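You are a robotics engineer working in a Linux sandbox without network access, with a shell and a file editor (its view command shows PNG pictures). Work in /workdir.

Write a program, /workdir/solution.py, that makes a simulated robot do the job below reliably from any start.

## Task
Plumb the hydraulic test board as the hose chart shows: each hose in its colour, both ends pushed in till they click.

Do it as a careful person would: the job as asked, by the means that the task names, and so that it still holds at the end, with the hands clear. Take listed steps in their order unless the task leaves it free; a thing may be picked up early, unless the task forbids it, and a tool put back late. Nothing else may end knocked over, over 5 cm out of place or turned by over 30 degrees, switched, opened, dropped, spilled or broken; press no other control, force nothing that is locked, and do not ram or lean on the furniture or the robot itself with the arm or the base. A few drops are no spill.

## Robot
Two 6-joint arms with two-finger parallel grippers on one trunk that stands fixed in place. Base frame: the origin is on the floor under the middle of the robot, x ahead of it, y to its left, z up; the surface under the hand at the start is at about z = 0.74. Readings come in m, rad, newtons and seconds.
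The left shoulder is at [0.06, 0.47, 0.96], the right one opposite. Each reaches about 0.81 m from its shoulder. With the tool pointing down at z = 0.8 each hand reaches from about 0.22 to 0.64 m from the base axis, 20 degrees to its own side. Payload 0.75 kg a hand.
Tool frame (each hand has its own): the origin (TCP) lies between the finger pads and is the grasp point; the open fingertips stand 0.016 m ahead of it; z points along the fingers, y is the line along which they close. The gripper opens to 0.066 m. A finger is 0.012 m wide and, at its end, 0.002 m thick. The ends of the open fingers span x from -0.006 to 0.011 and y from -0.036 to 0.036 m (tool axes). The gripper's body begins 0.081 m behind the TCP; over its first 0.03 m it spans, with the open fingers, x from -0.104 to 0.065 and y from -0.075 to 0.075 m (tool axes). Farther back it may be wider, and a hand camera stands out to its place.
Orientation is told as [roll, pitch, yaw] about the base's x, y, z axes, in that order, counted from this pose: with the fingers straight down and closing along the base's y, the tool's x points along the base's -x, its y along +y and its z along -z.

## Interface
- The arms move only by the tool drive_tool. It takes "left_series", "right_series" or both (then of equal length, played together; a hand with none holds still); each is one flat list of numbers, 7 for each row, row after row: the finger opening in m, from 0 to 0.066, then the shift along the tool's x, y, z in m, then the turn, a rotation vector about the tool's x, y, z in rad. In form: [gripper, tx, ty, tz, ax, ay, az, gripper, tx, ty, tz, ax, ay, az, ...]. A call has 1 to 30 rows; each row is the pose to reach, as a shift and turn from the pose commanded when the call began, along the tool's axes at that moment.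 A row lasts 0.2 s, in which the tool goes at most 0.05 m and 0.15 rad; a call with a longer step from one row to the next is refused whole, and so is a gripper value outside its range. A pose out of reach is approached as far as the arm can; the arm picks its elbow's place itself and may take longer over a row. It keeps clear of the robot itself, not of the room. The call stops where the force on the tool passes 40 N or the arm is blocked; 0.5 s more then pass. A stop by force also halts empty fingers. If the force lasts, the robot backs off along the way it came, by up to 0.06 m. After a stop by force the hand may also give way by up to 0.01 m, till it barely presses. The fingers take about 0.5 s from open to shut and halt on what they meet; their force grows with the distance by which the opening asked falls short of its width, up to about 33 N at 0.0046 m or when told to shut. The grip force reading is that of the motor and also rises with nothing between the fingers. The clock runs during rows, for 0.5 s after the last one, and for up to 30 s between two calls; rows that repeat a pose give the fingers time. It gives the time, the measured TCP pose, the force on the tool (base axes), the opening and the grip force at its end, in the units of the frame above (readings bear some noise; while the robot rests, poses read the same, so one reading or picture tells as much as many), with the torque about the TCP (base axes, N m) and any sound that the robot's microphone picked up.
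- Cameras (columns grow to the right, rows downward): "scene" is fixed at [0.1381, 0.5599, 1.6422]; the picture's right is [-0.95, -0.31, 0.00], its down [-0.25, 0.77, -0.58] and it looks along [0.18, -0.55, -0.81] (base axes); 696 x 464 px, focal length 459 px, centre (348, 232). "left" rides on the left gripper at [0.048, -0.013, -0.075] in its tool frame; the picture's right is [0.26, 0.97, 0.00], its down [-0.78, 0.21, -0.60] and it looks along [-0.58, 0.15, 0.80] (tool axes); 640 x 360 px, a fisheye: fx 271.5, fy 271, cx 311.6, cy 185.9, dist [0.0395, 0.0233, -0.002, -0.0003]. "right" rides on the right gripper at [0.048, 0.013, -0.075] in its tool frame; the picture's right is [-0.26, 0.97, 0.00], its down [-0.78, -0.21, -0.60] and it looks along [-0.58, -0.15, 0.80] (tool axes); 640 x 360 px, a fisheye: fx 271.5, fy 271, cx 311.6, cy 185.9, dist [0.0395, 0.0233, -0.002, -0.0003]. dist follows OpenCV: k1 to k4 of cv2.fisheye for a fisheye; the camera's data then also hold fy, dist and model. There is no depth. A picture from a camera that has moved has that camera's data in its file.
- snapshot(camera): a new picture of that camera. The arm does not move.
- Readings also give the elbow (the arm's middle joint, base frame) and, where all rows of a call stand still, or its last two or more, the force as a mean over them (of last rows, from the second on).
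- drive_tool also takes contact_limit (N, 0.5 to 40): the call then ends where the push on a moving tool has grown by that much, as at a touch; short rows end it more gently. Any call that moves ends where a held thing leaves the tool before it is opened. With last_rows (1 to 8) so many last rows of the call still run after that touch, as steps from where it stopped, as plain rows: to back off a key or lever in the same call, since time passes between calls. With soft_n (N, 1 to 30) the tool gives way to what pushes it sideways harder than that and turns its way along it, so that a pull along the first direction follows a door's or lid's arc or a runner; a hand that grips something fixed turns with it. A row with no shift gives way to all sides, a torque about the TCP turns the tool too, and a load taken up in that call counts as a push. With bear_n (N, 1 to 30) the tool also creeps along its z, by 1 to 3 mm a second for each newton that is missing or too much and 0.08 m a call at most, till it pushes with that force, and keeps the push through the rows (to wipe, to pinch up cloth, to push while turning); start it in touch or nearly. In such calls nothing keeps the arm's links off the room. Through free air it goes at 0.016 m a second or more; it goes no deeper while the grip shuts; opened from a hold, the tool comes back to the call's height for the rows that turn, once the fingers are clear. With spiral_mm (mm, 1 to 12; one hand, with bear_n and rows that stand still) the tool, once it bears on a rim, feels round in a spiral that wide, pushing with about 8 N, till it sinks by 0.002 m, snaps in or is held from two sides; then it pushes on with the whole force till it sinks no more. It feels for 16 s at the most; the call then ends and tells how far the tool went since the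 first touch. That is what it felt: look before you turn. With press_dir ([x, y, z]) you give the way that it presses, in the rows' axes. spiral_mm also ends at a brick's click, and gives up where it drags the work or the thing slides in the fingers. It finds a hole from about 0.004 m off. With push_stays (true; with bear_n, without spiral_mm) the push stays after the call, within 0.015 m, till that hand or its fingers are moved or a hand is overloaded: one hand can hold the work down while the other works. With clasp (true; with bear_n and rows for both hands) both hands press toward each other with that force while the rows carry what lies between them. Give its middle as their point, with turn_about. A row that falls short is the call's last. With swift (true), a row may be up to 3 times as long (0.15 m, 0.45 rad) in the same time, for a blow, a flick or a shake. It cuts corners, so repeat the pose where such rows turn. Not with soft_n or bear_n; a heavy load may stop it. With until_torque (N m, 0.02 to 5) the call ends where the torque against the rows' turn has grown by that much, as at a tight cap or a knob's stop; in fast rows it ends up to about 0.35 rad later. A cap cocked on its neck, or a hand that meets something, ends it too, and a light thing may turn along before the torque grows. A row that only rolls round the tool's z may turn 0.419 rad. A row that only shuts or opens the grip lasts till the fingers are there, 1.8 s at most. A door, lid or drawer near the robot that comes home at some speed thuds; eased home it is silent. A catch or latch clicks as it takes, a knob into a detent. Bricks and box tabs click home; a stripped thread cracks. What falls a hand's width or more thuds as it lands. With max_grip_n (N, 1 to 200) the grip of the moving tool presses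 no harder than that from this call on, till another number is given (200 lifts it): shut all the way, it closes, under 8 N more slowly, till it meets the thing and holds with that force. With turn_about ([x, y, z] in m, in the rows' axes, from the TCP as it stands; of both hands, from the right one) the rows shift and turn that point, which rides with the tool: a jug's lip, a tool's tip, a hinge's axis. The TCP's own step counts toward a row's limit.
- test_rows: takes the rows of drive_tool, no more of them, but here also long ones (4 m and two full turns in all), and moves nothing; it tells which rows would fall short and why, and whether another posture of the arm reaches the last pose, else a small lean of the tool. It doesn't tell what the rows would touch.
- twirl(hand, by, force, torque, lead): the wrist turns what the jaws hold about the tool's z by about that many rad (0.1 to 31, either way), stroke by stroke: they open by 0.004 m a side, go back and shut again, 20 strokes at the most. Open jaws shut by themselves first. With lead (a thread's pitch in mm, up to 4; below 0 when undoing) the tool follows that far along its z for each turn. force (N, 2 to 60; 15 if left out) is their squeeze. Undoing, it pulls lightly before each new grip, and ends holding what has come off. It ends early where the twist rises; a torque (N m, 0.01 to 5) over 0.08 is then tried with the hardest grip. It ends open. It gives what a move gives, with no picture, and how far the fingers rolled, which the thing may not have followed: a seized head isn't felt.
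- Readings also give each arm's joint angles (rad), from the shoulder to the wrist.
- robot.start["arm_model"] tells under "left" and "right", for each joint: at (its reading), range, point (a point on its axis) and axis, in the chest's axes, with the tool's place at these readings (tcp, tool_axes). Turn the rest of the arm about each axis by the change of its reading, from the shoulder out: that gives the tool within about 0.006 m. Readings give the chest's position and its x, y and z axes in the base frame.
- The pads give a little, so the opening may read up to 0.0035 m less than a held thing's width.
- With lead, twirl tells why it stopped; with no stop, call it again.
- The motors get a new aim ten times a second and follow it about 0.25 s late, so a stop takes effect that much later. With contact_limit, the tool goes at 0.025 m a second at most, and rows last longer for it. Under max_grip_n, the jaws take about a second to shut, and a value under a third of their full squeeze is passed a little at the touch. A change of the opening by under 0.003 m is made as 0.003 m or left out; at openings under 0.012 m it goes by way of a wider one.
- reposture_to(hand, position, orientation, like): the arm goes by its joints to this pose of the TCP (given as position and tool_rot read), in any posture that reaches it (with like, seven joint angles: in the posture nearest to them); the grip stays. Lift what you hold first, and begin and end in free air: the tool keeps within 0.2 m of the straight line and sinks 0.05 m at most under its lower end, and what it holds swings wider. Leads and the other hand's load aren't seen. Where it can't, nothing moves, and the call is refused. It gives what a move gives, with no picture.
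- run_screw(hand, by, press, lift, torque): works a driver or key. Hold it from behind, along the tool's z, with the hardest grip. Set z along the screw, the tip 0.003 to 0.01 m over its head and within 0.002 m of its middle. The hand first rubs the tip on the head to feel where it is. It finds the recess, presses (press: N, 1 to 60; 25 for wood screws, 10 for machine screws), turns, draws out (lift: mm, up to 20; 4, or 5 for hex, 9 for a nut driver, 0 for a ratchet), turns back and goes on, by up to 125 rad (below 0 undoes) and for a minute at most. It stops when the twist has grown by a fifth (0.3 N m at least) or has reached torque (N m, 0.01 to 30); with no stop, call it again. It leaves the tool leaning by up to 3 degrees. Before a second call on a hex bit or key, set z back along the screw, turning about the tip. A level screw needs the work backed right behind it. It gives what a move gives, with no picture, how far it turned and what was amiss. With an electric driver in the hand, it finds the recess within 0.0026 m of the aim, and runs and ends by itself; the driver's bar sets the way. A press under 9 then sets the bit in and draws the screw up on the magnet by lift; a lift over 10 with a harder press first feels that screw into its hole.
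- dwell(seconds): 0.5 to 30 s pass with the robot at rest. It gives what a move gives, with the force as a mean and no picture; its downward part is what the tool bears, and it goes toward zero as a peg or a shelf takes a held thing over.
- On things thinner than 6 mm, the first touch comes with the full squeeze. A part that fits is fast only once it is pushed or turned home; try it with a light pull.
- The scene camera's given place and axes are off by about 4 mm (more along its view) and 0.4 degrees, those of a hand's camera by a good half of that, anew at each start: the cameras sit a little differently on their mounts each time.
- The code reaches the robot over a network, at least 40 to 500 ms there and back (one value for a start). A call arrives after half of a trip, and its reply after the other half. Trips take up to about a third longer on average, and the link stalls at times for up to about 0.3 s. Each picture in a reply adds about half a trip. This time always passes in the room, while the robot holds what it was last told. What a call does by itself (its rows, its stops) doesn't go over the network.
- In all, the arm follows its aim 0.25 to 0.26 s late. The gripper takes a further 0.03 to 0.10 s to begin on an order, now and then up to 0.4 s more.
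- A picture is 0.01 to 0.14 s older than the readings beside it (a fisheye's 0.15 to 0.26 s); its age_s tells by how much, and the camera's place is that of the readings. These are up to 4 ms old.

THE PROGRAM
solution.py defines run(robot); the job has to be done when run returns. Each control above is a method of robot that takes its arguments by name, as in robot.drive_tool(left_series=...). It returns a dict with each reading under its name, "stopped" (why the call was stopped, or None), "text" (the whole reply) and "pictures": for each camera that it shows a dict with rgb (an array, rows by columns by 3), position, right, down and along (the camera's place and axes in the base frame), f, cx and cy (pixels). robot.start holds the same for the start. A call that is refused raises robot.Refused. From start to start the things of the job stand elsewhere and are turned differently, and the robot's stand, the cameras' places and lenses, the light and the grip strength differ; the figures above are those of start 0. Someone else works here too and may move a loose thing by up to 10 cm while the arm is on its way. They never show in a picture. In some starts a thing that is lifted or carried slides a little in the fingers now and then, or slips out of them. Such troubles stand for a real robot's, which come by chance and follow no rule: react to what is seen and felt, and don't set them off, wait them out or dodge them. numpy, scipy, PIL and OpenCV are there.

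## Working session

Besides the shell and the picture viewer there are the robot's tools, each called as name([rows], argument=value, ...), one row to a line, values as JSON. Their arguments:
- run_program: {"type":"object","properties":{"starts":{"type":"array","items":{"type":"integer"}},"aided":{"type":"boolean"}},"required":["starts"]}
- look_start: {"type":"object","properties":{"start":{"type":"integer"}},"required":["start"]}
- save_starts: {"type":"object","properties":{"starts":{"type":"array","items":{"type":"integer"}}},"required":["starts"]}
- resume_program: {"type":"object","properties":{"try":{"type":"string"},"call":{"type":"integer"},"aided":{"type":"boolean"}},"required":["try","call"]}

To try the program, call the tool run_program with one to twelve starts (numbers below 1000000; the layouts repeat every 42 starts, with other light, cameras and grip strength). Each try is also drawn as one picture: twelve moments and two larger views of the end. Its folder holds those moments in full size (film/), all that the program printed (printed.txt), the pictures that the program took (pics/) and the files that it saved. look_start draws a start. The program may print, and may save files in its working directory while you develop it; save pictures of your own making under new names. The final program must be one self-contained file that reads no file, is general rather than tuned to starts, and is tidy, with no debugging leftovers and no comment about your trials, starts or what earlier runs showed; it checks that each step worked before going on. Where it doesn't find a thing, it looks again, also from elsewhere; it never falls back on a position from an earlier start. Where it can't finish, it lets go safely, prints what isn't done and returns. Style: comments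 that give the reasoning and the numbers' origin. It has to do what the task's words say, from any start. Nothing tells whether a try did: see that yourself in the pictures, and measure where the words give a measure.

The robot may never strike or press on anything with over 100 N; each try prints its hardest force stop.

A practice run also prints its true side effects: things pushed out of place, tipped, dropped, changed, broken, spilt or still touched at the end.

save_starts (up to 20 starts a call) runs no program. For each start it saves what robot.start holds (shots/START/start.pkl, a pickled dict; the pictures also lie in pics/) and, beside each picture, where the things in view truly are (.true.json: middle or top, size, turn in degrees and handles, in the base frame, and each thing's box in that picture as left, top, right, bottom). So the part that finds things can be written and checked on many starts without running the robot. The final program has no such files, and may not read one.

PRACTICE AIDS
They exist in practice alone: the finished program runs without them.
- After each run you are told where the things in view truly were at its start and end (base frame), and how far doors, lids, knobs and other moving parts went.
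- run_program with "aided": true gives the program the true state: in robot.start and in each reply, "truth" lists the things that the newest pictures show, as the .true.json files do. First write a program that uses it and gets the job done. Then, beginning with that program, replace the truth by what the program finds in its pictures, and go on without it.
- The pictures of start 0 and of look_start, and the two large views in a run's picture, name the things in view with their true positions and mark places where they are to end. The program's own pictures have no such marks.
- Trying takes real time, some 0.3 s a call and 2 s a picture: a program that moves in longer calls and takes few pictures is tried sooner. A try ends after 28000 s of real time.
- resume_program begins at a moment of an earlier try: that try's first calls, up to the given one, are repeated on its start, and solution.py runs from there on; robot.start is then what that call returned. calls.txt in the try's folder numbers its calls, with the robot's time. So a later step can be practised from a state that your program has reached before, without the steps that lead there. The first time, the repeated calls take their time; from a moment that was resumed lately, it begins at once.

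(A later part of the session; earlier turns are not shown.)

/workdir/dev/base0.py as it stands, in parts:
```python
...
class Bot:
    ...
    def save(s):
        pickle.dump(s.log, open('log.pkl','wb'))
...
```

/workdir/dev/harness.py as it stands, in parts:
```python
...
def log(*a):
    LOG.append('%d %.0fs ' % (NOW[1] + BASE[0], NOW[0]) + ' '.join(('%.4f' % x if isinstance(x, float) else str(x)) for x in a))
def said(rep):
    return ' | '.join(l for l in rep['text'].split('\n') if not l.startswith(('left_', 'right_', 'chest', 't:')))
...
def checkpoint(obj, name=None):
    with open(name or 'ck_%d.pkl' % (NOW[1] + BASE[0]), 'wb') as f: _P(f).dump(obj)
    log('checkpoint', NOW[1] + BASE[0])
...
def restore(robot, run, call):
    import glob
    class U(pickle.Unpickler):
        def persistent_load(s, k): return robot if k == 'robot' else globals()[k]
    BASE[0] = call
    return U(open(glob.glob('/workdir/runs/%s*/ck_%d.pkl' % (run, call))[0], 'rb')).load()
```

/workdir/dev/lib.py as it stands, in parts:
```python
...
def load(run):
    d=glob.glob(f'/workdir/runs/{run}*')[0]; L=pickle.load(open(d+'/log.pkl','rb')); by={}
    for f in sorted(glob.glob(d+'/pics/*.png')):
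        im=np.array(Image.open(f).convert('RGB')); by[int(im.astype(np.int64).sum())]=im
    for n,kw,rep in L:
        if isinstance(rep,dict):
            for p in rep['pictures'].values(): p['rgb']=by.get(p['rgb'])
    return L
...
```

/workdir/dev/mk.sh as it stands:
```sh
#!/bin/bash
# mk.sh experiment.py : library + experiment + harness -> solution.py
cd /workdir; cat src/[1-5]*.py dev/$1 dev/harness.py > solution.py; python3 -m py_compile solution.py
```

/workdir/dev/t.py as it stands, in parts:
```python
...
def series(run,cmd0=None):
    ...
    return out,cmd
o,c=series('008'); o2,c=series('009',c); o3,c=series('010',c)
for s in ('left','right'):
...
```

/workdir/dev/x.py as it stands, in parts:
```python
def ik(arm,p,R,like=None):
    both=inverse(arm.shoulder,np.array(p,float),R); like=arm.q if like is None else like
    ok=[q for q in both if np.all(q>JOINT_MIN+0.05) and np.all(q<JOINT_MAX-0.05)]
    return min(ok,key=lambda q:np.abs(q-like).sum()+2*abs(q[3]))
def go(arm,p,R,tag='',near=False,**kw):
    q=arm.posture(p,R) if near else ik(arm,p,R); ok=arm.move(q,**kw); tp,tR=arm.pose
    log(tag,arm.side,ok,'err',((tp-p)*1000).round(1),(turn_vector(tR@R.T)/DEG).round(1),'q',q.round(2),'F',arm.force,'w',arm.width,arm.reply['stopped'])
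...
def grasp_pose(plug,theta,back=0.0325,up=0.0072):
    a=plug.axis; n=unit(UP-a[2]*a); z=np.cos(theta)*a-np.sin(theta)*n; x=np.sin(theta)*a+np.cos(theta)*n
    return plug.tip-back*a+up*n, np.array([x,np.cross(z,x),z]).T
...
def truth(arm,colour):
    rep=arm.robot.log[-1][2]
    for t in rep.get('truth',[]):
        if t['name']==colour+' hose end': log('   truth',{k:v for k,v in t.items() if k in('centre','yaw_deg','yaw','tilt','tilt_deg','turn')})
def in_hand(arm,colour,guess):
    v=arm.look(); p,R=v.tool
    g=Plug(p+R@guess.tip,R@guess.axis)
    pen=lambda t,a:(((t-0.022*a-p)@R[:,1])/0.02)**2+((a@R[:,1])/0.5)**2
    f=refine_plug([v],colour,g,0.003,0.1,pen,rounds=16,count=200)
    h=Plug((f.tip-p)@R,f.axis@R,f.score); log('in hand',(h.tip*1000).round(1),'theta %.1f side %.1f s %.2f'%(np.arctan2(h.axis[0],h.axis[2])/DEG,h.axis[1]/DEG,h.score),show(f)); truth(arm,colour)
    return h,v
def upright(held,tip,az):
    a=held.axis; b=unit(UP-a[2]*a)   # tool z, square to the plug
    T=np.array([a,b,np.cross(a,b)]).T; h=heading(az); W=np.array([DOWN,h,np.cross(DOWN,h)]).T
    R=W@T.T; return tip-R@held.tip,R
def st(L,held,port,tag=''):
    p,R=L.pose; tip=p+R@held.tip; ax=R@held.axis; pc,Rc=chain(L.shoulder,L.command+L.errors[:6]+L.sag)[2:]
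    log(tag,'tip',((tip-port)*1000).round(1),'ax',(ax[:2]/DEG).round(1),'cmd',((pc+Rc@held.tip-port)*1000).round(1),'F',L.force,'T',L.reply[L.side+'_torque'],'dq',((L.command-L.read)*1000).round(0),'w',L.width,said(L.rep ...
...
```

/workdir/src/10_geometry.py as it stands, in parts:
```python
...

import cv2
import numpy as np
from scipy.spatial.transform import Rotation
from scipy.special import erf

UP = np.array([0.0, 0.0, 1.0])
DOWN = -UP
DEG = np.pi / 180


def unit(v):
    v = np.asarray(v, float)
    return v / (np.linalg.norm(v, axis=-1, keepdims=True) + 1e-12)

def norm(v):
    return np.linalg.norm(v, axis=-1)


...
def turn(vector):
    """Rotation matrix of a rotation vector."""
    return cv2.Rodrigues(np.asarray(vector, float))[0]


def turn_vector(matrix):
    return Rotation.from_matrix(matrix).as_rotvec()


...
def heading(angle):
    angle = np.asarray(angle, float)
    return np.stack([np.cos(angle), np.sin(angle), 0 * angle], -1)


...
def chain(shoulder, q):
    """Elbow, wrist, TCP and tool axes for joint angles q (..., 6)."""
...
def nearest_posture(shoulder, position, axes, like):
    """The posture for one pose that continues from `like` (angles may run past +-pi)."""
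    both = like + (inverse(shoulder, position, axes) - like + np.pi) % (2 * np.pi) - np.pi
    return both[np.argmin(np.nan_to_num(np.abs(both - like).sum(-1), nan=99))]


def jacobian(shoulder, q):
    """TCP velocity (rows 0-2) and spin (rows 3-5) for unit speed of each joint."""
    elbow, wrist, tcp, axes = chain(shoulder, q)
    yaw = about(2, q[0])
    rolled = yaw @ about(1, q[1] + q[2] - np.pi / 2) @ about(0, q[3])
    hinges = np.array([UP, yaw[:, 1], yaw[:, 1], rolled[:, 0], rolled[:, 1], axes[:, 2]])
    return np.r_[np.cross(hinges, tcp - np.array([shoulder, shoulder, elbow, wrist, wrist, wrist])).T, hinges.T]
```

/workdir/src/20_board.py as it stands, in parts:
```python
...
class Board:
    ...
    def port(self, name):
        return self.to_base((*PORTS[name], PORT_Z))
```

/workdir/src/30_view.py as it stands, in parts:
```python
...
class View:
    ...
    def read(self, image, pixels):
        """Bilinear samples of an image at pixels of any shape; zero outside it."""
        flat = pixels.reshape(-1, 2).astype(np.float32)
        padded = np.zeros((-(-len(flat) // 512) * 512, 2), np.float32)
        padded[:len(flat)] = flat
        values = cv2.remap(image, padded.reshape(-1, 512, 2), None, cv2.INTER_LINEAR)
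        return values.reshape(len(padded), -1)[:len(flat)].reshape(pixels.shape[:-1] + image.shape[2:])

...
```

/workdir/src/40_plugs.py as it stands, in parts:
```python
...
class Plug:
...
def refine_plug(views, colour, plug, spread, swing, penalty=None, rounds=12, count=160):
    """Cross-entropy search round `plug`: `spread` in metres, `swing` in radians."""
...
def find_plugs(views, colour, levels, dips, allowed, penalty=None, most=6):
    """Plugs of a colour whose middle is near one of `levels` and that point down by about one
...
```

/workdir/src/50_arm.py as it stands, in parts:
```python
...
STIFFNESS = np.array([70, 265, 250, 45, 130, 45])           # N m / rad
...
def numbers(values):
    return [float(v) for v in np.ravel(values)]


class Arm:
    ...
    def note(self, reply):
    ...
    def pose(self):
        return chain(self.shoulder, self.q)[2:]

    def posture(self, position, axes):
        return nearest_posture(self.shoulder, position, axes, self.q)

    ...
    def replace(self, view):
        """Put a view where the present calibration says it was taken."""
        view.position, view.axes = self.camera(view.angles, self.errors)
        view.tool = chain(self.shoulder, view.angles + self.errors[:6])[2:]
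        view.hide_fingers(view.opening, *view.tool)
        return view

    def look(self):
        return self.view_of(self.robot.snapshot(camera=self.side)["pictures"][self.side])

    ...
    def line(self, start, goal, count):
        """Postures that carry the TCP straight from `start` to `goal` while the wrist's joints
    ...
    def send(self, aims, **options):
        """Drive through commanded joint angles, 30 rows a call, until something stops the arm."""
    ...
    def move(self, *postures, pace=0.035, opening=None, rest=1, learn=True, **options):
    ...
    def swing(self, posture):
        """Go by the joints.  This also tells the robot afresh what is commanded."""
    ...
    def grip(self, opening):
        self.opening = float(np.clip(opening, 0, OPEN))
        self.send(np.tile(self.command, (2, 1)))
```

```bash
cd /workdir; cat > dev/x3.py <<'E'
def run(robot):
    arms,b,held=restore(robot,'012',97); L,Rr=arms; port=b.port('P')+[0.0007,0,0]
    p,R=L.pose
    go(L,p+0.008*UP,R,'pull',near=True,pace=0.003);st(L,held,port); L.look(); truth(L,'red')
    go(L,p+0.02*UP,R,'pull',near=True,pace=0.004);st(L,held,port); L.look(); truth(L,'red')
    held,v=in_hand(L,'red',Plug([0.0215,-0.0005,0.028],[np.sin(54*DEG),0,np.cos(54*DEG)]))
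E
cat dev/xc.py dev/x3.py > dev/x.py; dev/mk.sh x.py; python3 - <<'E'
import pickle
for r in ('010','011'):
    s=set()
    for n,kw,rep in pickle.load(open(f'/workdir/runs/{r}_start0/log.pkl','rb')): s|=set(rep)|{l.split(':')[0] for l in rep['text'].split('\n')}
    print(s)
E
```

```text
{'left_torque', 'right_mean force', 'left_gripper_width', 'right_tool_rot', 'truth', 'pictures', 'right_gripper_width', 'left_tool_rot', 'right_torque', 'chest position', 'taken', "right joints allow a turn about the tool's z of", 'text', 't', 'right_ft_force', 'right_position', 'left_joint angles', 'stopped', 'arm_model', 'left_mean force', 'chest axes', 'left_ft_force', 'left_position', "left joints allow a turn about the tool's z of", 'right_joint angles', 'left_elbow', 'right_elbow', 'right_grip_force', 'left_grip_force'}
{'left_torque', 'left_gripper_width', 'right_tool_rot', 'truth', 'pictures', 'right_gripper_width', 'left_tool_rot', 'right_torque', 'chest position', 'taken', 'text', 't', 'right_ft_force', 'right_position', 'left_joint angles', 'stopped', 'arm_model', 'chest axes', 'left_ft_force', 'left_position', "left joints allow a turn about the tool's z of", 'right_joint angles', 'left_elbow', 'right_elbow', 'right_grip_force', 'left_grip_force'}
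```

resume_program(try="runs/012_start0", call=97, aided=true)

```text
start 0: the program ran to its end; ended at 195 s after 5 calls; force stops 1, the hardest at 40 N; side effects: hose red a is still touched; picture: runs/013_start0/film.png
truly, at the start (base frame, m): red hose middle [0.396, 0.22, 0.743]; red hose end middle [0.249, 0.219, 0.746], turned -89.0 degrees; red hose end middle [0.542, 0.225, 0.746], turned -89.0 degrees; blue hose middle [0.411, -0.287, 0.743]; blue hose end middle [0.265, -0.282, 0.746], turned -91.0 degrees; blue hose end middle [0.558, -0.289, 0.746], turned -91.0 degrees; yellow hose middle [0.399, 0.265, 0.743]; yellow hose end middle [0.253, 0.259, 0.746], turned -89.0 degrees; yellow hose end middle [0.546, 0.267, 0.746], turned -88.0 degrees; yellow hose middle [0.416, -0.337, 0.743]; yellow hose end middle [0.27, -0.341, 0.746], turned -89.0 degrees; yellow hose end middle [0.562, -0.337, 0.746], turned -89.0 degrees; green hose middle [0.461, 0.29, 0.743]; green hose end middle [0.315, 0.306, 0.746], turned -96.0 degrees; green hose end middle [0.606, 0.278, 0.746], turned -96.0 degrees; green hose middle [0.379, -0.196, 0.743]
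truly, at the end (base frame, m): red hose middle [0.387, 0.15, 0.826]; red hose end middle [0.3, 0.148, 0.817], turned -133.0 degrees; red hose end middle [0.486, 0.201, 0.75], turned -21.0 degrees; blue hose middle [0.411, -0.287, 0.743]; blue hose end middle [0.265, -0.282, 0.746], turned -91.0 degrees; blue hose end middle [0.558, -0.289, 0.746], turned -91.0 degrees; yellow hose middle [0.399, 0.265, 0.743]; yellow hose end middle [0.546, 0.267, 0.746], turned -88.0 degrees; yellow hose middle [0.416, -0.337, 0.743]; yellow hose end middle [0.27, -0.341, 0.746], turned -89.0 degrees; yellow hose end middle [0.562, -0.337, 0.746], turned -89.0 degrees; green hose middle [0.461, 0.29, 0.743]; green hose end middle [0.315, 0.306, 0.746], turned -96.0 degrees; green hose end middle [0.606, 0.278, 0.746], turned -96.0 degrees; green hose middle [0.379, -0.196, 0.743]; green hose end middle [0.233, -0.199, 0.746], turned -89.0 degrees
```

```bash
cd /workdir; grep -v "0.48[0-9], 0.20" runs/013_start0/log.txt; cat > dev/x3.py <<'E'
def run(robot):
    arms,b,held=restore(robot,'009',68); L,Rr=arms
    held=Plug([0.0215,-0.0005,0.028],[np.sin(54*DEG),0,np.cos(54*DEG)]); port=b.port('P')+[0.0007,0,0]
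    go(L,*upright(held,port+0.025*UP,-80*DEG),'up',near=True,pace=0.012)
    go(L,*upright(held,port+0.002*UP,-80*DEG),'hover',near=True,pace=0.008); st(L,held,port)
    L.look(); truth(L,'red')
    R=chain(L.shoulder,L.command)[3]
    L.note(robot.drive_tool(left_series=[0.0]*7*3,bear_n=25,spiral_mm=4,press_dir=numbers(held.axis))); st(L,held,port); log(said(L.reply))
    L.look(); truth(L,'red')
    checkpoint((arms,b,held))
E
cat dev/xc.py dev/x3.py > dev/x.py; dev/mk.sh x.py
```

```text
98 191s pull left True err [ 2.2 -1.5  6.7] [-0.4 -1.  -0.1] q [-0.63  0.38  2.47  0.96 -0.76 -0.28] F [  3.4  -2.2 -10.5] w 0.0121 None
98 191s  tip [2.2 1.2 5.8] ax [ 1.8 -0.7] cmd [-0.5  3.2  3.5] F [  3.4  -2.2 -10.5] T [-0.25, -0.02, -0.04] dq [ -1. -11.   3.  -1.   2.  -4.] w 0.0121 : [3.316, -2.793] | stops so far: 1, the hardest at 40 N
99 191s    truth {'centre': [0.301, 0.148, 0.807], 'yaw': -133.0, 'tilt': 8}
100 194s pull left True err [ 1.5 -1.1  4.6] [-0.5 -0.9 -0.1] q [-0.63  0.33  2.48  1.   -0.73 -0.33] F [ 5.6 -4.5 -9. ] w 0.0121 None
100 194s  tip [ 1.5  1.5 15.7] ax [ 1.7 -0.7] cmd [-0.3  4.1 14. ] F [ 5.6 -4.5 -9. ] T [-0.25, -0.03, 0.0] dq [  2. -10.   2.   5.   7. -14.] w 0.0121 : [3.316, -2.618] | stops so far: 1, the hardest at 40 N
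101 194s    truth {'centre': [0.301, 0.148, 0.817], 'yaw': -133.0, 'tilt': 8}
102 194s in hand [16.9 -0.4 30. ] theta 53.2 side -0.3 s 0.49 mid [0.2982 0.1471 0.8159] az -41 dip 88 s 0.49
102 194s    truth {'centre': [0.301, 0.148, 0.817], 'yaw': -133.0, 'tilt': 8}
102 194s real 11 cpu 0
```

resume_program(try="runs/009_start0", call=68, aided=true)

```text
start 0: the program ran to its end; ended at 173 s after 5 calls; force stops 0; side effects: hose red a is still touched; picture: runs/014_start0/film.png
truly, at the start (base frame, m): red hose middle [0.396, 0.22, 0.743]; red hose end middle [0.249, 0.219, 0.746], turned -89.0 degrees; red hose end middle [0.542, 0.225, 0.746], turned -89.0 degrees; blue hose middle [0.411, -0.287, 0.743]; blue hose end middle [0.265, -0.282, 0.746], turned -91.0 degrees; blue hose end middle [0.558, -0.289, 0.746], turned -91.0 degrees; yellow hose middle [0.399, 0.265, 0.743]; yellow hose end middle [0.253, 0.259, 0.746], turned -89.0 degrees; yellow hose end middle [0.546, 0.267, 0.746], turned -88.0 degrees; yellow hose middle [0.416, -0.337, 0.743]; yellow hose end middle [0.27, -0.341, 0.746], turned -89.0 degrees; yellow hose end middle [0.562, -0.337, 0.746], turned -89.0 degrees; green hose middle [0.461, 0.29, 0.743]; green hose end middle [0.315, 0.306, 0.746], turned -96.0 degrees; green hose end middle [0.606, 0.278, 0.746], turned -96.0 degrees; green hose middle [0.379, -0.196, 0.743]
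truly, at the end (base frame, m): red hose middle [0.387, 0.142, 0.813]; red hose end middle [0.3, 0.147, 0.789], turned -136.0 degrees; red hose end middle [0.486, 0.201, 0.75], turned -20.0 degrees; blue hose middle [0.411, -0.287, 0.743]; blue hose end middle [0.265, -0.282, 0.746], turned -91.0 degrees; blue hose end middle [0.558, -0.289, 0.746], turned -91.0 degrees; yellow hose middle [0.399, 0.265, 0.743]; yellow hose end middle [0.546, 0.267, 0.746], turned -88.0 degrees; yellow hose middle [0.416, -0.337, 0.743]; yellow hose end middle [0.27, -0.341, 0.746], turned -89.0 degrees; yellow hose end middle [0.562, -0.337, 0.746], turned -89.0 degrees; green hose middle [0.461, 0.29, 0.743]; green hose end middle [0.315, 0.306, 0.746], turned -96.0 degrees; green hose end middle [0.606, 0.278, 0.746], turned -96.0 degrees; green hose middle [0.379, -0.196, 0.743]; green hose end middle [0.233, -0.199, 0.746], turned -89.0 degrees
```

```bash
cd /workdir; grep -v "0.48[0-9], 0.20" runs/014_start0/log.txt
```

```text
69 160s up left True err [ 1.1 -0.9  1.9] [-0.3 -0.1 -0.2] q [-0.63  0.28  2.46  1.07 -0.69 -0.44] F [-1.1  0.9 -9.6] w 0.0121 None
70 162s hover left True err [-0.4 -0.6 -0.2] [-0.2  0.2 -0. ] q [-0.63  0.37  2.46  0.98 -0.74 -0.33] F [-3.4  2.6  6.2] w 0.0121 None
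70 162s  tip [-0.6 -0.8  1.8] ax [-0.2 -0.2] cmd [-0.9 -1.6 -1. ] F [-3.4  2.6  6.2] T [0.25, 0.02, -0.06] dq [-2. -5. -8. -5. -5.  5.] w 0.0121 : [3.316, -2.618]
71 162s    truth {'centre': [0.299, 0.147, 0.8], 'yaw': -139.0, 'tilt': 1}
72 172s  tip [ 0.9 -3.5 -9.9] ax [ 0.2 -4.4] cmd [-0.9 -1.6 -1. ] F [-1.   1.  -1.7] T [-0.4, -0.04, -0.02] dq [ -38. -104.    0.   27.  132. -102.] w 0.0121 : [3.142, -2.793] | the left tool went since the first touch: [0.0003, -0.0001, -0.0086] | heard: snap | stopped in row 3 (left hand): it sank and bears again, or is held from two sides; the commanded pose is now the measured one
72 172s left joints allow a turn about the tool's z of: [3.142, -2.793] | the left tool went since the first touch: [0.0003, -0.0001, -0.0086] | heard: snap | stopped in row 3 (left hand): it sank and bears again, or is held from two sides; the commanded pose is now the measured one
73 172s    truth {'centre': [0.3, 0.147, 0.789], 'yaw': -136.0, 'tilt': 1}
73 172s checkpoint 73
73 172s real 23 cpu 0
```

```bash
cd /workdir; cat > dev/x3.py <<'E'
def tr(L):
    L.look()
    for t in L.robot.log[-1][2]['truth']:
        if t['name']=='red hose end' and t['centre'][2]>0.775: return np.array(t['centre']),t['tilt']
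def run(robot):
    arms,b,held=restore(robot,'014',73); L,Rr=arms; port=b.port('P')+[0.0007,0,0]; L.command=L.read.copy(); L.way*=0
    p,R=L.pose
    for k in range(1,8):
        _,_,pc,Rc=chain(L.shoulder,L.command)
        L.send(np.tile(nearest_posture(L.shoulder,pc+0.004*UP,Rc,L.command),(3,1))); st(L,held,port); t=tr(L); log(t)
        if t[0][2]>0.797 or L.reply['stopped']: break
    checkpoint((arms,b,held))
E
cat dev/xc.py dev/x3.py > dev/x.py; dev/mk.sh x.py
```

```text
(no output)
```

resume_program(try="runs/014_start0", call=73, aided=true)

```text
start 0: the program ran to its end; ended at 181 s after 8 calls; force stops 0; side effects: hose red a is still touched; picture: runs/015_start0/film.png
truly, at the start (base frame, m): red hose middle [0.396, 0.22, 0.743]; red hose end middle [0.249, 0.219, 0.746], turned -89.0 degrees; red hose end middle [0.542, 0.225, 0.746], turned -89.0 degrees; blue hose middle [0.411, -0.287, 0.743]; blue hose end middle [0.265, -0.282, 0.746], turned -91.0 degrees; blue hose end middle [0.558, -0.289, 0.746], turned -91.0 degrees; yellow hose middle [0.399, 0.265, 0.743]; yellow hose end middle [0.253, 0.259, 0.746], turned -89.0 degrees; yellow hose end middle [0.546, 0.267, 0.746], turned -88.0 degrees; yellow hose middle [0.416, -0.337, 0.743]; yellow hose end middle [0.27, -0.341, 0.746], turned -89.0 degrees; yellow hose end middle [0.562, -0.337, 0.746], turned -89.0 degrees; green hose middle [0.461, 0.29, 0.743]; green hose end middle [0.315, 0.306, 0.746], turned -96.0 degrees; green hose end middle [0.606, 0.278, 0.746], turned -96.0 degrees; green hose middle [0.379, -0.196, 0.743]
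truly, at the end (base frame, m): red hose middle [0.387, 0.144, 0.818]; red hose end middle [0.3, 0.147, 0.799], turned -135.0 degrees; red hose end middle [0.486, 0.201, 0.75], turned -21.0 degrees; blue hose middle [0.411, -0.287, 0.743]; blue hose end middle [0.265, -0.282, 0.746], turned -91.0 degrees; blue hose end middle [0.558, -0.289, 0.746], turned -91.0 degrees; yellow hose middle [0.399, 0.265, 0.743]; yellow hose end middle [0.546, 0.267, 0.746], turned -88.0 degrees; yellow hose middle [0.416, -0.337, 0.743]; yellow hose end middle [0.27, -0.341, 0.746], turned -89.0 degrees; yellow hose end middle [0.562, -0.337, 0.746], turned -89.0 degrees; green hose middle [0.461, 0.29, 0.743]; green hose end middle [0.315, 0.306, 0.746], turned -96.0 degrees; green hose end middle [0.606, 0.278, 0.746], turned -96.0 degrees; green hose middle [0.379, -0.196, 0.743]; green hose end middle [0.233, -0.199, 0.746], turned -89.0 degrees
```

```bash
cd /workdir; cat runs/015_start0/log.txt
```

```text
74 174s  tip [ 0.7 -3.1 -9.7] ax [ 0.2 -4. ] cmd [ -3.3   0.3 -13.5] F [  1.5  -4.8 -14. ] T [-0.5, -0.12, 0.1] dq [  3. -10.   6.   3.  -3.  -2.] w 0.0121 : [3.142, -2.793]
75 174s (array([0.3  , 0.147, 0.789]), 1)
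76 176s  tip [ 0.4 -2.6 -9.6] ax [ 0.2 -3.4] cmd [-3.   0.4 -9.7] F [  7.   -8.3 -19.7] T [-0.47, -0.14, 0.18] dq [  7. -20.   7.  11.  -8.  -9.] w 0.0121 : [3.316, -2.793]
77 176s (array([0.3  , 0.147, 0.789]), 1)
78 178s  tip [ 0.3 -1.9 -7.6] ax [-0.1 -3. ] cmd [-2.7  0.5 -5.9] F [  7.7  -8.4 -21.6] T [-0.42, -0.19, 0.16] dq [  5. -23.  10.   1. -13.  -2.] w 0.0121 : [3.316, -2.793]
79 178s (array([0.3  , 0.147, 0.791]), 1)
80 180s  tip [ 0.2 -2.2  0.7] ax [ 0.2 -3.5] cmd [-2.5  0.6 -2. ] F [  4.9  -3.  -10.5] T [-0.05, 0.01, 0.08] dq [  4. -11.   4.   2.  -6.  -1.] w 0.0121 : [3.316, -2.793] | heard: pop
81 180s (array([0.3  , 0.147, 0.799]), 1)
81 180s checkpoint 81
81 180s real 15 cpu 0
```

```bash
cd /workdir; cat > dev/x3.py <<'E'
def tr(L):
    L.look()
    for t in L.robot.log[-1][2]['truth']:
        if t['name']=='red hose end' and t['centre'][2]>0.775: return np.array(t['centre']),t['tilt']
def run(robot):
    arms,b,held=restore(robot,'015',81); L,Rr=arms; port=b.port('P')+[0.0007,0,0]
    p,R=L.pose; held=Plug((port+0.001*UP-p)@R,DOWN@R); az=-80*DEG; u=heading(az); v=np.cross(UP,u)
    for du,dv,tp,ts,sp,F in [(0,0,0,0,0,25),(3,0,0,0,5,25),(-3,0,0,0,5,25),(0,3,0,0,5,25),(6,0,0,0,7,25),(-6,0,0,0,7,25),(0,0,-7,0,5,25),(0,0,7,0,5,25),(0,0,-14,0,5,25),(0,0,14,0,5,25),(0,0,0,5,5,25),(0,0,0,-10,5,25),(0,0,-20,0,5,25),(0,0,0,0,3,15)]:
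        E=turn(v*tp*DEG+u*ts*DEG); R=E@upright(held,port,az)[1]; tip=port+(du*u+dv*v)/1000
        L.move(L.posture(tip+0.022*UP-R@held.tip,R),pace=0.012); L.move(L.posture(tip+0.002*UP-R@held.tip,R),pace=0.008)
        t0=tr(L); t=L.reply['t']
        if sp: L.note(robot.drive_tool(left_series=[0.0]*7*3,bear_n=F,spiral_mm=sp,press_dir=numbers(DOWN@R)))
        else: L.note(robot.drive_tool(left_series=[0.0]*7*15,bear_n=F,press_dir=numbers(DOWN@R)))
        txt=said(L.reply); t1=tr(L); p,R1=L.pose; ok='snap' in txt
        log((du,dv,tp,ts,sp,F),'theta %.0f'%(np.arctan2(held.axis[0],held.axis[2])/DEG),t0,'->',t1,'%.1fs'%(L.reply['t']-t),'tool turned',(turn_vector(R1@R.T)/DEG).round(1),'F',L.force,txt[txt.find('|')+2:].replace('the commanded pose is now the measured one','').replace('the left tool went since the first touch','').replace('stopped in row 3 (left hand)',''))
        if ok: held=Plug((port-0.009*UP-p)@R1,DOWN@R1)
        if L.reply['stopped']: L.command=L.read.copy()
        else: L.command=L.read.copy()
        _,_,pc,Rc=chain(L.shoulder,L.command); n=8 if sp else 14
        L.send(np.array([nearest_posture(L.shoulder,pc+0.0035*k*UP,Rc,L.command) for k in range(1,n)])); 
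        L.swing(L.posture(p+0.03*UP,R1))
E
cat dev/xc.py dev/x3.py > dev/x.py; dev/mk.sh x.py
```

```text
(no output)
```

resume_program(try="runs/015_start0", call=81, aided=true)

```text
start 0: the program ran to its end; ended at 539 s after 98 calls; force stops 0; side effects: hose red a is still touched; picture: runs/016_start0/film.png
truly, at the start (base frame, m): red hose middle [0.396, 0.22, 0.743]; red hose end middle [0.249, 0.219, 0.746], turned -89.0 degrees; red hose end middle [0.542, 0.225, 0.746], turned -89.0 degrees; blue hose middle [0.411, -0.287, 0.743]; blue hose end middle [0.265, -0.282, 0.746], turned -91.0 degrees; blue hose end middle [0.558, -0.289, 0.746], turned -91.0 degrees; yellow hose middle [0.399, 0.265, 0.743]; yellow hose end middle [0.253, 0.259, 0.746], turned -89.0 degrees; yellow hose end middle [0.546, 0.267, 0.746], turned -88.0 degrees; yellow hose middle [0.416, -0.337, 0.743]; yellow hose end middle [0.27, -0.341, 0.746], turned -89.0 degrees; yellow hose end middle [0.562, -0.337, 0.746], turned -89.0 degrees; green hose middle [0.461, 0.29, 0.743]; green hose end middle [0.315, 0.306, 0.746], turned -96.0 degrees; green hose end middle [0.606, 0.278, 0.746], turned -96.0 degrees; green hose middle [0.379, -0.196, 0.743]
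truly, at the end (base frame, m): red hose middle [0.398, 0.143, 0.793]; red hose end middle [0.297, 0.149, 0.82], turned -154.0 degrees; red hose end middle [0.499, 0.23, 0.748], turned -45.0 degrees; blue hose middle [0.411, -0.287, 0.743]; blue hose end middle [0.265, -0.282, 0.746], turned -91.0 degrees; blue hose end middle [0.558, -0.289, 0.746], turned -91.0 degrees; yellow hose middle [0.399, 0.266, 0.743]; yellow hose end middle [0.253, 0.266, 0.746], turned -91.0 degrees; yellow hose end middle [0.545, 0.267, 0.746], turned -89.0 degrees; yellow hose middle [0.416, -0.337, 0.743]; yellow hose end middle [0.27, -0.341, 0.746], turned -89.0 degrees; yellow hose end middle [0.562, -0.337, 0.746], turned -89.0 degrees; green hose middle [0.461, 0.29, 0.743]; green hose end middle [0.315, 0.306, 0.746], turned -96.0 degrees; green hose end middle [0.606, 0.278, 0.746], turned -96.0 degrees; green hose middle [0.379, -0.196, 0.743]
```

```bash
cd /workdir; sed 's/array//g' runs/016_start0/log.txt
```

```text
86 189s (0, 0, 0, 0, 0, 25) theta 57 (([0.301, 0.146, 0.805]), 2) -> (([0.304, 0.128, 0.791]), 59) 4.6s tool turned [-4.5 -2.6 -1.1] F [-3.9 -4.3 25.9] eft joints allow a turn about the tool's z of: [3.142, -2.793]
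93 216s (3, 0, 0, 0, 5, 25) theta 57 (([0.297, 0.147, 0.803]), 65) -> (([0.288, 0.149, 0.79 ]), 64) 18.6s tool turned [-3.2 -1.1  1.3] F [ 4.5 -2.6 15.2] : [-0.0103, 0.004, -0.0009]
100 242s (-3, 0, 0, 0, 5, 25) theta 57 (([0.298, 0.153, 0.805]), 68) -> (([0.303, 0.155, 0.79 ]), 66) 19.1s tool turned [-1.5 -0.  -2.3] F [-12.5   3.3  14.2] : [0.0039, 0.0038, -0.0001]
107 268s (0, 3, 0, 0, 5, 25) theta 57 (([0.302, 0.15 , 0.807]), 68) -> (([0.291, 0.153, 0.79 ]), 65) 18.9s tool turned [-3.1 -1.4  1.2] F [ 7.7 -6.3 13. ] : [-0.0109, 0.0064, -0.0003]
114 295s (6, 0, 0, 0, 7, 25) theta 57 (([0.3  , 0.143, 0.807]), 68) -> (([0.286, 0.148, 0.79 ]), 65) 19.0s tool turned [-3.1 -1.1  2.1] F [ 9.5 -4.5  7.4] : [-0.0151, 0.0075, -0.0003]
121 321s (-6, 0, 0, 0, 7, 25) theta 57 (([0.299, 0.156, 0.807]), 69) -> (([0.285, 0.161, 0.79 ]), 65) 19.2s tool turned [-3.1 -1.2  1.2] F [ 5.6 -5.5 12.5] : [-0.0146, 0.0072, -0.0003]
128 348s (0, 0, -7, 0, 5, 25) theta 57 (([0.3  , 0.152, 0.807]), 62) -> (([0.293, 0.16 , 0.79 ]), 62) 19.1s tool turned [-3.1 -1.7 -0.7] F [ 6.3 -8.2 10.7] : [-0.0074, 0.0101, -0.0009]
135 374s (0, 0, 7, 0, 5, 25) theta 57 (([0.299, 0.146, 0.807]), 79) -> (([0.292, 0.148, 0.79 ]), 76) 19.3s tool turned [-3.1 -1.3  1.5] F [ 9.  -3.4 13.3] : [-0.0074, 0.0053, -0.0002]
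142 401s (0, 0, -14, 0, 5, 25) theta 57 (([0.298, 0.155, 0.808]), 59) -> (([0.295, 0.156, 0.79 ]), 62) 19.0s tool turned [-3.1 -1.6  0.7] F [ 1.  -5.2 13.7] : [-0.0043, 0.0028, -0.0016]
149 428s (0, 0, 14, 0, 5, 25) theta 57 (([0.299, 0.143, 0.807]), 93) -> (([0.289, 0.148, 0.791]), 91) 19.1s tool turned [-1.8 -0.2  0.7] F [ 9.3 -2.9  4.1] : [-0.0081, 0.0064, -0.0001]
156 454s (0, 0, 0, 5, 5, 25) theta 57 (([0.298, 0.149, 0.808]), 79) -> (([0.288, 0.154, 0.791]), 75) 18.7s tool turned [-3.4 -1.6  2. ] F [ 8.5 -5.1 12.5] : [-0.0107, 0.0064, -0.0004]
163 481s (0, 0, 0, -10, 5, 25) theta 57 (([0.304, 0.149, 0.808]), 79) -> (([0.312, 0.148, 0.789]), 76) 19.1s tool turned [-3.   0.5  0.1] F [ 1.7 -5.8  7.6] : [0.0082, -0.0004, -0.0027]
170 508s (0, 0, -20, 0, 5, 25) theta 57 (([0.299, 0.157, 0.806]), 59) -> (([0.299, 0.156, 0.79 ]), 62) 19.1s tool turned [-2.2 -0.2 -1.7] F [-13.2   7.2  15.1] : [-0.0001, -0.0002, -0.0012]
177 535s (0, 0, 0, 0, 3, 15) theta 57 (([0.298, 0.15 , 0.808]), 84) -> (([0.297, 0.149, 0.791]), 81) 19.2s tool turned [-2.8 -0.9 -1.5] F [-3.1 -3.3 16.6] : [-0.0018, 0.0019, -0.0003]
179 539s real 630 cpu 1
```

```bash
cd /workdir; python3 - <<'E'
s=open('dev/x3.py').read()
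a=s.index('in [(0,0,0,0,0,25)'); b=s.index(']:',a)
s=s[:a]+'in [(0,0,0,0,4,25),(3,0,0,0,5,25),(-3,0,0,0,5,25),(0,3,0,0,5,25),(0,0,-6,0,5,25),(0,0,6,0,5,25),(0,0,0,6,5,25),(0,0,0,0,3,15),(6,0,0,0,7,25),(-6,0,0,0,7,25),(0,0,-12,0,5,25),(0,0,12,0,5,25)'+s[b:]
s=s.replace("        if ok: held","        if t1[1]>15: break\n        if ok: held").replace("n=8 if sp else 14","n=7")
open('dev/x3.py','w').write(s)
E
cat dev/xc.py dev/x3.py > dev/x.py; dev/mk.sh x.py
```

```text
(no output)
```

resume_program(try="runs/015_start0", call=81, aided=true)

```text
start 0: the program ran to its end; ended at 209 s after 12 calls; force stops 0; side effects: hose red a is still touched; picture: runs/017_start0/film.png
truly, at the start (base frame, m): red hose middle [0.396, 0.22, 0.743]; red hose end middle [0.249, 0.219, 0.746], turned -89.0 degrees; red hose end middle [0.542, 0.225, 0.746], turned -89.0 degrees; blue hose middle [0.411, -0.287, 0.743]; blue hose end middle [0.265, -0.282, 0.746], turned -91.0 degrees; blue hose end middle [0.558, -0.289, 0.746], turned -91.0 degrees; yellow hose middle [0.399, 0.265, 0.743]; yellow hose end middle [0.253, 0.259, 0.746], turned -89.0 degrees; yellow hose end middle [0.546, 0.267, 0.746], turned -88.0 degrees; yellow hose middle [0.416, -0.337, 0.743]; yellow hose end middle [0.27, -0.341, 0.746], turned -89.0 degrees; yellow hose end middle [0.562, -0.337, 0.746], turned -89.0 degrees; green hose middle [0.461, 0.29, 0.743]; green hose end middle [0.315, 0.306, 0.746], turned -96.0 degrees; green hose end middle [0.606, 0.278, 0.746], turned -96.0 degrees; green hose middle [0.379, -0.196, 0.743]
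truly, at the end (base frame, m): red hose middle [0.396, 0.126, 0.79]; red hose end middle [0.302, 0.133, 0.791], turned -125.0 degrees; red hose end middle [0.491, 0.214, 0.748], turned -40.0 degrees; blue hose middle [0.411, -0.287, 0.743]; blue hose end middle [0.265, -0.282, 0.746], turned -91.0 degrees; blue hose end middle [0.558, -0.289, 0.746], turned -91.0 degrees; yellow hose middle [0.399, 0.265, 0.743]; yellow hose end middle [0.546, 0.267, 0.746], turned -88.0 degrees; yellow hose middle [0.416, -0.337, 0.743]; yellow hose end middle [0.27, -0.341, 0.746], turned -89.0 degrees; yellow hose end middle [0.562, -0.337, 0.746], turned -89.0 degrees; green hose middle [0.461, 0.29, 0.743]; green hose end middle [0.315, 0.306, 0.746], turned -96.0 degrees; green hose end middle [0.606, 0.278, 0.746], turned -96.0 degrees; green hose middle [0.379, -0.196, 0.743]; green hose end middle [0.233, -0.199, 0.746], turned -89.0 degrees
```

```bash
cd /workdir; sed 's/array//g' runs/017_start0/log.txt
```

```text
86 192s (0, 0, 0, 0, 4, 25) theta 57 (([0.301, 0.145, 0.806]), 2) -> (([0.3  , 0.143, 0.794]), 13) 8.0s tool turned [-2.6 -1.4 -0.9] F [ 0.  -0.8  4.6] : [0.0005, -0.0028, -0.0063] | : it sank and bears again, or is held from two sides; 
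93 208s (3, 0, 0, 0, 5, 25) theta 57 (([0.298, 0.148, 0.798]), 16) -> (([0.302, 0.133, 0.791]), 53) 8.7s tool turned [-5.7 -1.1 -0.2] F [ 0.9 -5.1  2.9] : [0.0037, -0.014, -0.0132] | : it sank and bears again, or is held from two sides; 
93 208s real 45 cpu 0
```

```bash
cd /workdir; python3 - <<'E'
s=open('/workdir/dev/x3.py').read()
open('/workdir/dev/xc.py','a').write(s[:s.index('def run')])
E
cp dev/x3.py dev/x3_spiral.py; cat > dev/x3.py <<'E'
def run(robot):
    arms,b,held=restore(robot,'011',93); L,Rr=arms; port=b.port('P')+[0.0007,0,0]
    for k in range(1,12):
        _,_,p,R=chain(L.shoulder,L.command)
        L.send(np.tile(nearest_posture(L.shoulder,p+0.0015*heading(-60*DEG)+0.0005*UP,R,L.command),(2,1))); st(L,held,port)
        t=tr(L); log(t)
        if 'snap' in L.reply['text'] or L.reply['stopped'] or t[1]>20: break
E
cat dev/xc.py dev/x3.py > dev/x.py; dev/mk.sh x.py
```

```text
(no output)
```

resume_program(try="runs/011_start0", call=93, aided=true)

```text
start 0: the program ran to its end; ended at 203 s after 18 calls; force stops 0; side effects: hose red a is still touched; picture: runs/018_start0/film.png
truly, at the start (base frame, m): red hose middle [0.396, 0.22, 0.743]; red hose end middle [0.249, 0.219, 0.746], turned -89.0 degrees; red hose end middle [0.542, 0.225, 0.746], turned -89.0 degrees; blue hose middle [0.411, -0.287, 0.743]; blue hose end middle [0.265, -0.282, 0.746], turned -91.0 degrees; blue hose end middle [0.558, -0.289, 0.746], turned -91.0 degrees; yellow hose middle [0.399, 0.265, 0.743]; yellow hose end middle [0.253, 0.259, 0.746], turned -89.0 degrees; yellow hose end middle [0.546, 0.267, 0.746], turned -88.0 degrees; yellow hose middle [0.416, -0.337, 0.743]; yellow hose end middle [0.27, -0.341, 0.746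], turned -89.0 degrees; yellow hose end middle [0.562, -0.337, 0.746], turned -89.0 degrees; green hose middle [0.461, 0.29, 0.743]; green hose end middle [0.315, 0.306, 0.746], turned -96.0 degrees; green hose end middle [0.606, 0.278, 0.746], turned -96.0 degrees; green hose middle [0.379, -0.196, 0.743]
truly, at the end (base frame, m): red hose middle [0.393, 0.155, 0.809]; red hose end middle [0.3, 0.148, 0.79], turned -108.0 degrees; red hose end middle [0.498, 0.216, 0.749], turned -36.0 degrees; blue hose middle [0.411, -0.287, 0.743]; blue hose end middle [0.265, -0.282, 0.746], turned -91.0 degrees; blue hose end middle [0.558, -0.289, 0.746], turned -91.0 degrees; yellow hose middle [0.399, 0.265, 0.743]; yellow hose end middle [0.546, 0.267, 0.746], turned -88.0 degrees; yellow hose middle [0.416, -0.337, 0.743]; yellow hose end middle [0.27, -0.341, 0.746], turned -89.0 degrees; yellow hose end middle [0.562, -0.337, 0.746], turned -89.0 degrees; green hose middle [0.461, 0.29, 0.743]; green hose end middle [0.315, 0.306, 0.746], turned -96.0 degrees; green hose end middle [0.606, 0.278, 0.746], turned -96.0 degrees; green hose middle [0.379, -0.196, 0.743]; green hose end middle [0.233, -0.199, 0.746], turned -89.0 degrees
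```

```bash
cd /workdir; sed 's/array//g' runs/018_start0/log.txt
```

```text
94 187s  tip [ 0.1  2.6 -6.8] ax [ 0.4 -0.3] cmd [-22.8  19.4 -36.2] F [-0.6 -1.3 26.4] T [-0.61, -0.16, 0.14] dq [-9. 32. 24. 20. 35. -7.] w 0.0121 : [1.571, -2.793]
95 187s (([0.299, 0.149, 0.793]), 8)
96 189s  tip [-0.3  3.6 -8. ] ax [0.4 0.2] cmd [-22.   18.2 -35.8] F [ 0.6  0.  26.4] T [-0.43, -0.24, -0.1] dq [-10.  33.  19.  20.  30. -12.] w 0.0121 : [1.571, -2.793]
97 189s (([0.299, 0.149, 0.793]), 10)
98 191s  tip [-0.3  3.9 -8.9] ax [0.  0.4] cmd [-21.2  16.9 -35.4] F [-1.4  0.9 24.8] T [-0.54, -0.16, 0.15] dq [-12.  31.  16.  20.  29.  -9.] w 0.0121 : [1.571, -2.793]
99 191s (([0.299, 0.15 , 0.793]), 10)
100 193s  tip [-0.4  4.1 -9.5] ax [-0.1  0.6] cmd [-20.4  15.7 -35. ] F [ 0.   1.1 24.2] T [-0.49, -0.16, 0.13] dq [-13.  30.  13.  19.  28. -10.] w 0.0121 : [1.571, -2.793]
101 193s (([0.299, 0.15 , 0.793]), 10)
102 195s  tip [-0.5  4.  -9.8] ax [-0.2  0.8] cmd [-19.6  14.4 -34.6] F [-2.3  2.6 24.3] T [-0.48, -0.15, 0.12] dq [-16.  29.  11.  15.  28.  -8.] w 0.0121 : [1.571, -2.793]
103 195s (([0.299, 0.15 , 0.793]), 10)
104 197s  tip [ -0.4   3.9 -10.4] ax [-0.3  1. ] cmd [-18.8  13.1 -34.2] F [-3.6  6.4 27.1] T [-0.47, -0.07, 0.11] dq [-15.  29.   7.  20.  26. -12.] w 0.0121 : [1.571, -2.618]
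105 197s (([0.299, 0.149, 0.793]), 10)
106 198s  tip [ -0.6   3.8 -11.1] ax [-0.6  1.2] cmd [-18.   11.9 -33.8] F [-3.6  5.3 23.1] T [-0.46, -0.11, 0.07] dq [-15.  28.   4.  21.  24. -10.] w 0.0121 : [1.745, -2.618]
107 198s (([0.3  , 0.149, 0.793]), 9)
108 200s  tip [ -0.6   3.7 -11.6] ax [-0.7  1.5] cmd [-17.2  10.6 -33.4] F [-4.3  6.6 24.3] T [-0.46, -0.06, 0.05] dq [-17.  28.   3.  14.  21.  -6.] w 0.0119 : [1.745, -2.618]
109 200s (([0.3  , 0.149, 0.793]), 9)
110 202s  tip [ -0.7   3.1 -16.4] ax [-1.1  2.2] cmd [-16.4   9.4 -33. ] F [ 1.6 -0.4 12.1] T [-0.36, -0.22, -0.11] dq [-15.  14.   8.  14.  15.  -7.] w 0.0106 : [1.745, -2.618] | heard: snap
111 202s (([0.3  , 0.148, 0.79 ]), 2)
111 202s real 32 cpu 0
```

```bash
cd /workdir/dev; python3 - <<'E'
s=open('t.py').read(); s=s[:s.index("o,c=series")]
s+='''
import cv2
o,c=series('008'); o2,c=series('009',c); o3,_=series('010',dict(c)); o4,c4=series('011',dict(c)); o5,_=series('018',dict(c4))
W=np.full((700,1200,3),255,np.uint8)
for j in range(6):
    x0,y0=200+400*(j%3),175+350*(j//3); sc=[80,16,30,200,35,1000][j]
    cv2.line(W,(x0-190,y0),(x0+190,y0),(0,0,0)); cv2.line(W,(x0,y0-170),(x0,y0+170),(0,0,0)); cv2.putText(W,'j%d: 100px=%.2f Nm, 25mrad'%(j+1,100/sc),(x0-190,y0-150),0,0.5,(0,0,0))
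    for D,col,ln in ((o+o2,(150,150,150),0),(o3,(255,0,0),1),(o4,(0,160,0),1),(o5,(0,0,255),1)):
        P=[(int(x0-x[3][j]*sc),int(y0-x[2][j]*4000)) for x in D if x[0]=='left']
        for p in P: cv2.circle(W,p,3,col,-1)
        if ln: cv2.polylines(W,[np.array(P)],False,col)
Image.fromarray(W).save('../v/a.png')
'''
open('t2.py','w').write(s)
E
python3 t2.py
```

```text
(no output)
```

View /workdir/v/a.png

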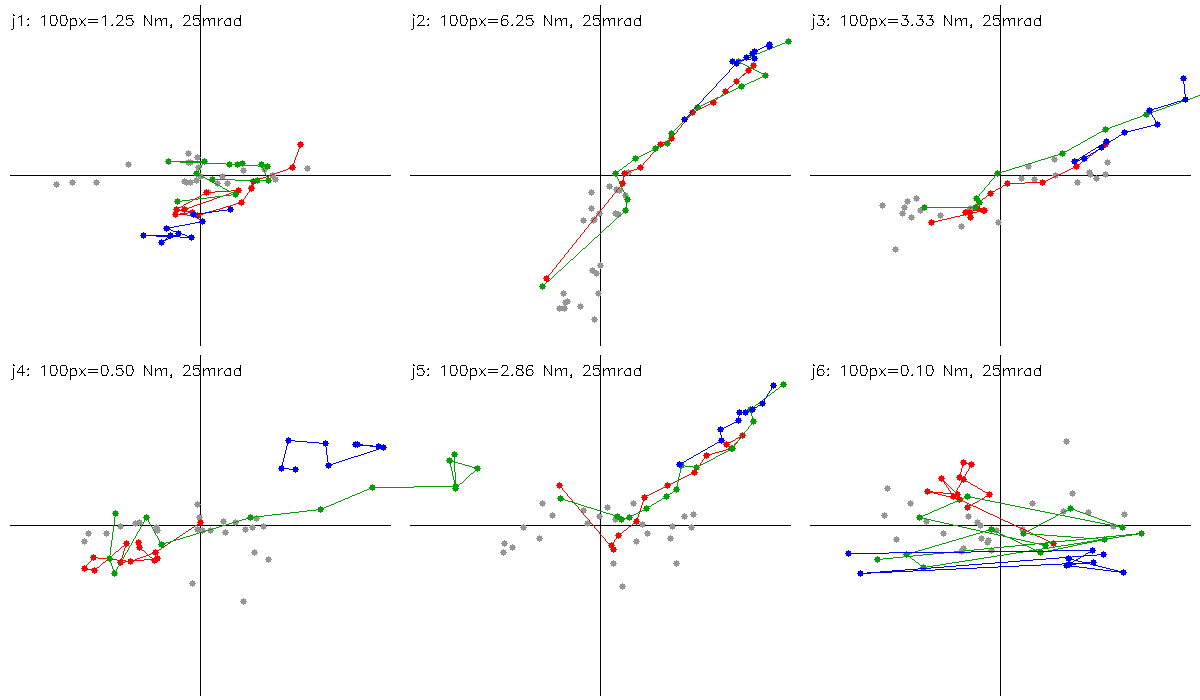

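```bash
cd /workdir; sed -i 's/^STIFFNESS = .*/STIFFNESS = np.array([130, 260, 260, 110, 130, 50])         # N m \/ rad/' src/50_arm.py
cat >> dev/xc.py <<'E'
FLAT=lambda t,a:((t[:,2]-0.746)/0.02)**2+(a[:,2]/0.5)**2
def repick(L,colour='red',back=0.031,th=52*DEG,roll=0):
    "lay the held plug down where it came from and take it again"
    plug=Plug([0.235,0.225,0.746],[-1,0,0]); p,R=grasp_pose(plug,th)
    L.move(L.posture(L.pose[0]+0.03*UP,L.pose[1])); L.move(ik(L,p+0.07*UP+[0.03,0,0],R),pace=0.04); L.move(L.posture(p+0.003*UP,R),pace=0.015); L.grip(0.03)
    L.move(L.posture(p+0.03*UP,R),pace=0.012); v=L.look()
    plug=find_plugs([v],colour,[0.746],[0],lambda q:norm(q-p)<0.06,FLAT)[0]
    plug=Plug([*plug.tip[:2],0.746],[*plug.axis[:2],0]); p,R=grasp_pose(plug,th,back)
    if roll: E=turn(plug.axis*roll); p=plug.tip+E@(p-plug.tip)+0.002*UP; R=E@R; L.grip(0.02)
    L.move(L.posture(p+0.015*UP,R),pace=0.012); L.move(L.posture(p-0.002*UP,R),pace=0.006); L.grip(0); v=L.look(); p,R=v.tool
    plug=refine_plug([v],colour,plug,0.002,0.05,lambda t,a:((t[:,2]-0.746)/0.004)**2+(a[:,2]/0.1)**2)
    held=Plug((plug.tip-p)@R,plug.axis@R); log('picked',(held.tip*1000).round(1),'theta %.1f side %.1f'%(np.arctan2(held.axis[0],held.axis[2])/DEG,held.axis[1]/DEG),'w',L.width,'%.2f'%plug.score)
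    L.move(L.posture(p+[0.03,0,0.08],R),pace=0.025)
    return held
def hover(L,held,tip,R,tries=5):
    fix=np.zeros(3)
    for k in range(tries):
        L.move(L.posture(tip+fix+0.018*UP-R@held.tip,R),pace=0.012,rest=0,learn=False); L.move(L.posture(tip+fix-R@held.tip,R),pace=0.008,learn=False)
        p,R1=L.pose; e=p+R1@held.tip-tip
        if norm(e[:2])<0.0006 and abs(e[2])<0.002: break
        fix-=0.7*e
    return e,k+1
def jab(L,held,depth,F,ramp=4,hold=1,gain=1):
    p,R=L.pose; q0=L.q; c0=L.command.copy(); rows=[]
    def aim(d,f):
        q=L.posture(p+d*DOWN,R); J=jacobian(L.shoulder,q); w=f*DOWN
        full=J.T@np.r_[w,np.cross(R@held.tip,w)]/STIFFNESS; dz=(J@full)[2]
        plain=np.linalg.solve(J,np.r_[0,0,dz,0,0,0])
        return c0+q-q0+gain*full+(1-gain)*plain
    rows=[aim(depth*0.35,0),aim(depth*0.7,2)]+[aim(depth*(0.7+0.3*k/ramp),F*k/ramp) for k in range(1,ramp+1)]+[aim(depth,F)]*hold+[aim(depth,F/2),aim(depth,0),aim(depth,0)]
    L.send(np.array(rows)); return 'snap' in L.reply['text']
E
cat > dev/x3.py <<'E'
def run(robot):
    arms,b,held=restore(robot,'009',68); L,Rr=arms; port=b.port('P')+[0.0008,-0.0005,0]
    held=Plug([0.0215,-0.0005,0.028],[np.sin(54*DEG),0,np.cos(54*DEG)]); az=-80*DEG; u=heading(az); v=np.cross(UP,u)
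    for du,dv,F,g in [(0,0,24,1),(0,0,18,1),(0,0,13,1),(1.5,0,24,1),(-1.5,0,24,1),(0,2,24,1),(3,0,24,1),(-3,0,24,1),(0,0,24,0.5),(0,0,24,1.4)]:
        R=upright(held,port,az)[1]; tip=port+(du*u+dv*v)/1000+0.002*UP
        L.move(ik(L,tip+0.04*UP-R@held.tip,R),pace=0.03)
        e,n=hover(L,held,tip,R); t0=tr(L); pa,Ra=L.pose
        ok=jab(L,held,0.010+e[2],F,gain=g); t1=tr(L); p,R1=L.pose; d=(p+R1@held.tip-port)*1000
        log((du,dv,F,g),'e %.1f %.1f'%(e@u*1000,e@v*1000),n,t0,'->',t1,'OK' if ok else 'FAIL','tip uvz %.1f %.1f %.1f'%(d@u,d@v,d[2]),'turned',(turn_vector(R1@Ra.T)/DEG).round(1),L.width,L.reply['stopped'])
        if ok: held=Plug((port-0.009*UP-p)@R1,DOWN@R1); log('   held',(held.tip*1000).round(1),'%.1f'%(np.arctan2(held.axis[0],held.axis[2])/DEG))
        L.move(L.posture(p+0.028*UP,R1),pace=0.005,learn=False)
        if (not ok and t1[1]>4) or held.tip@held.axis<0.029: held=repick(L)
E
cat dev/xc.py dev/x3.py > dev/x.py; dev/mk.sh x.py
```

```text
(no output)
```

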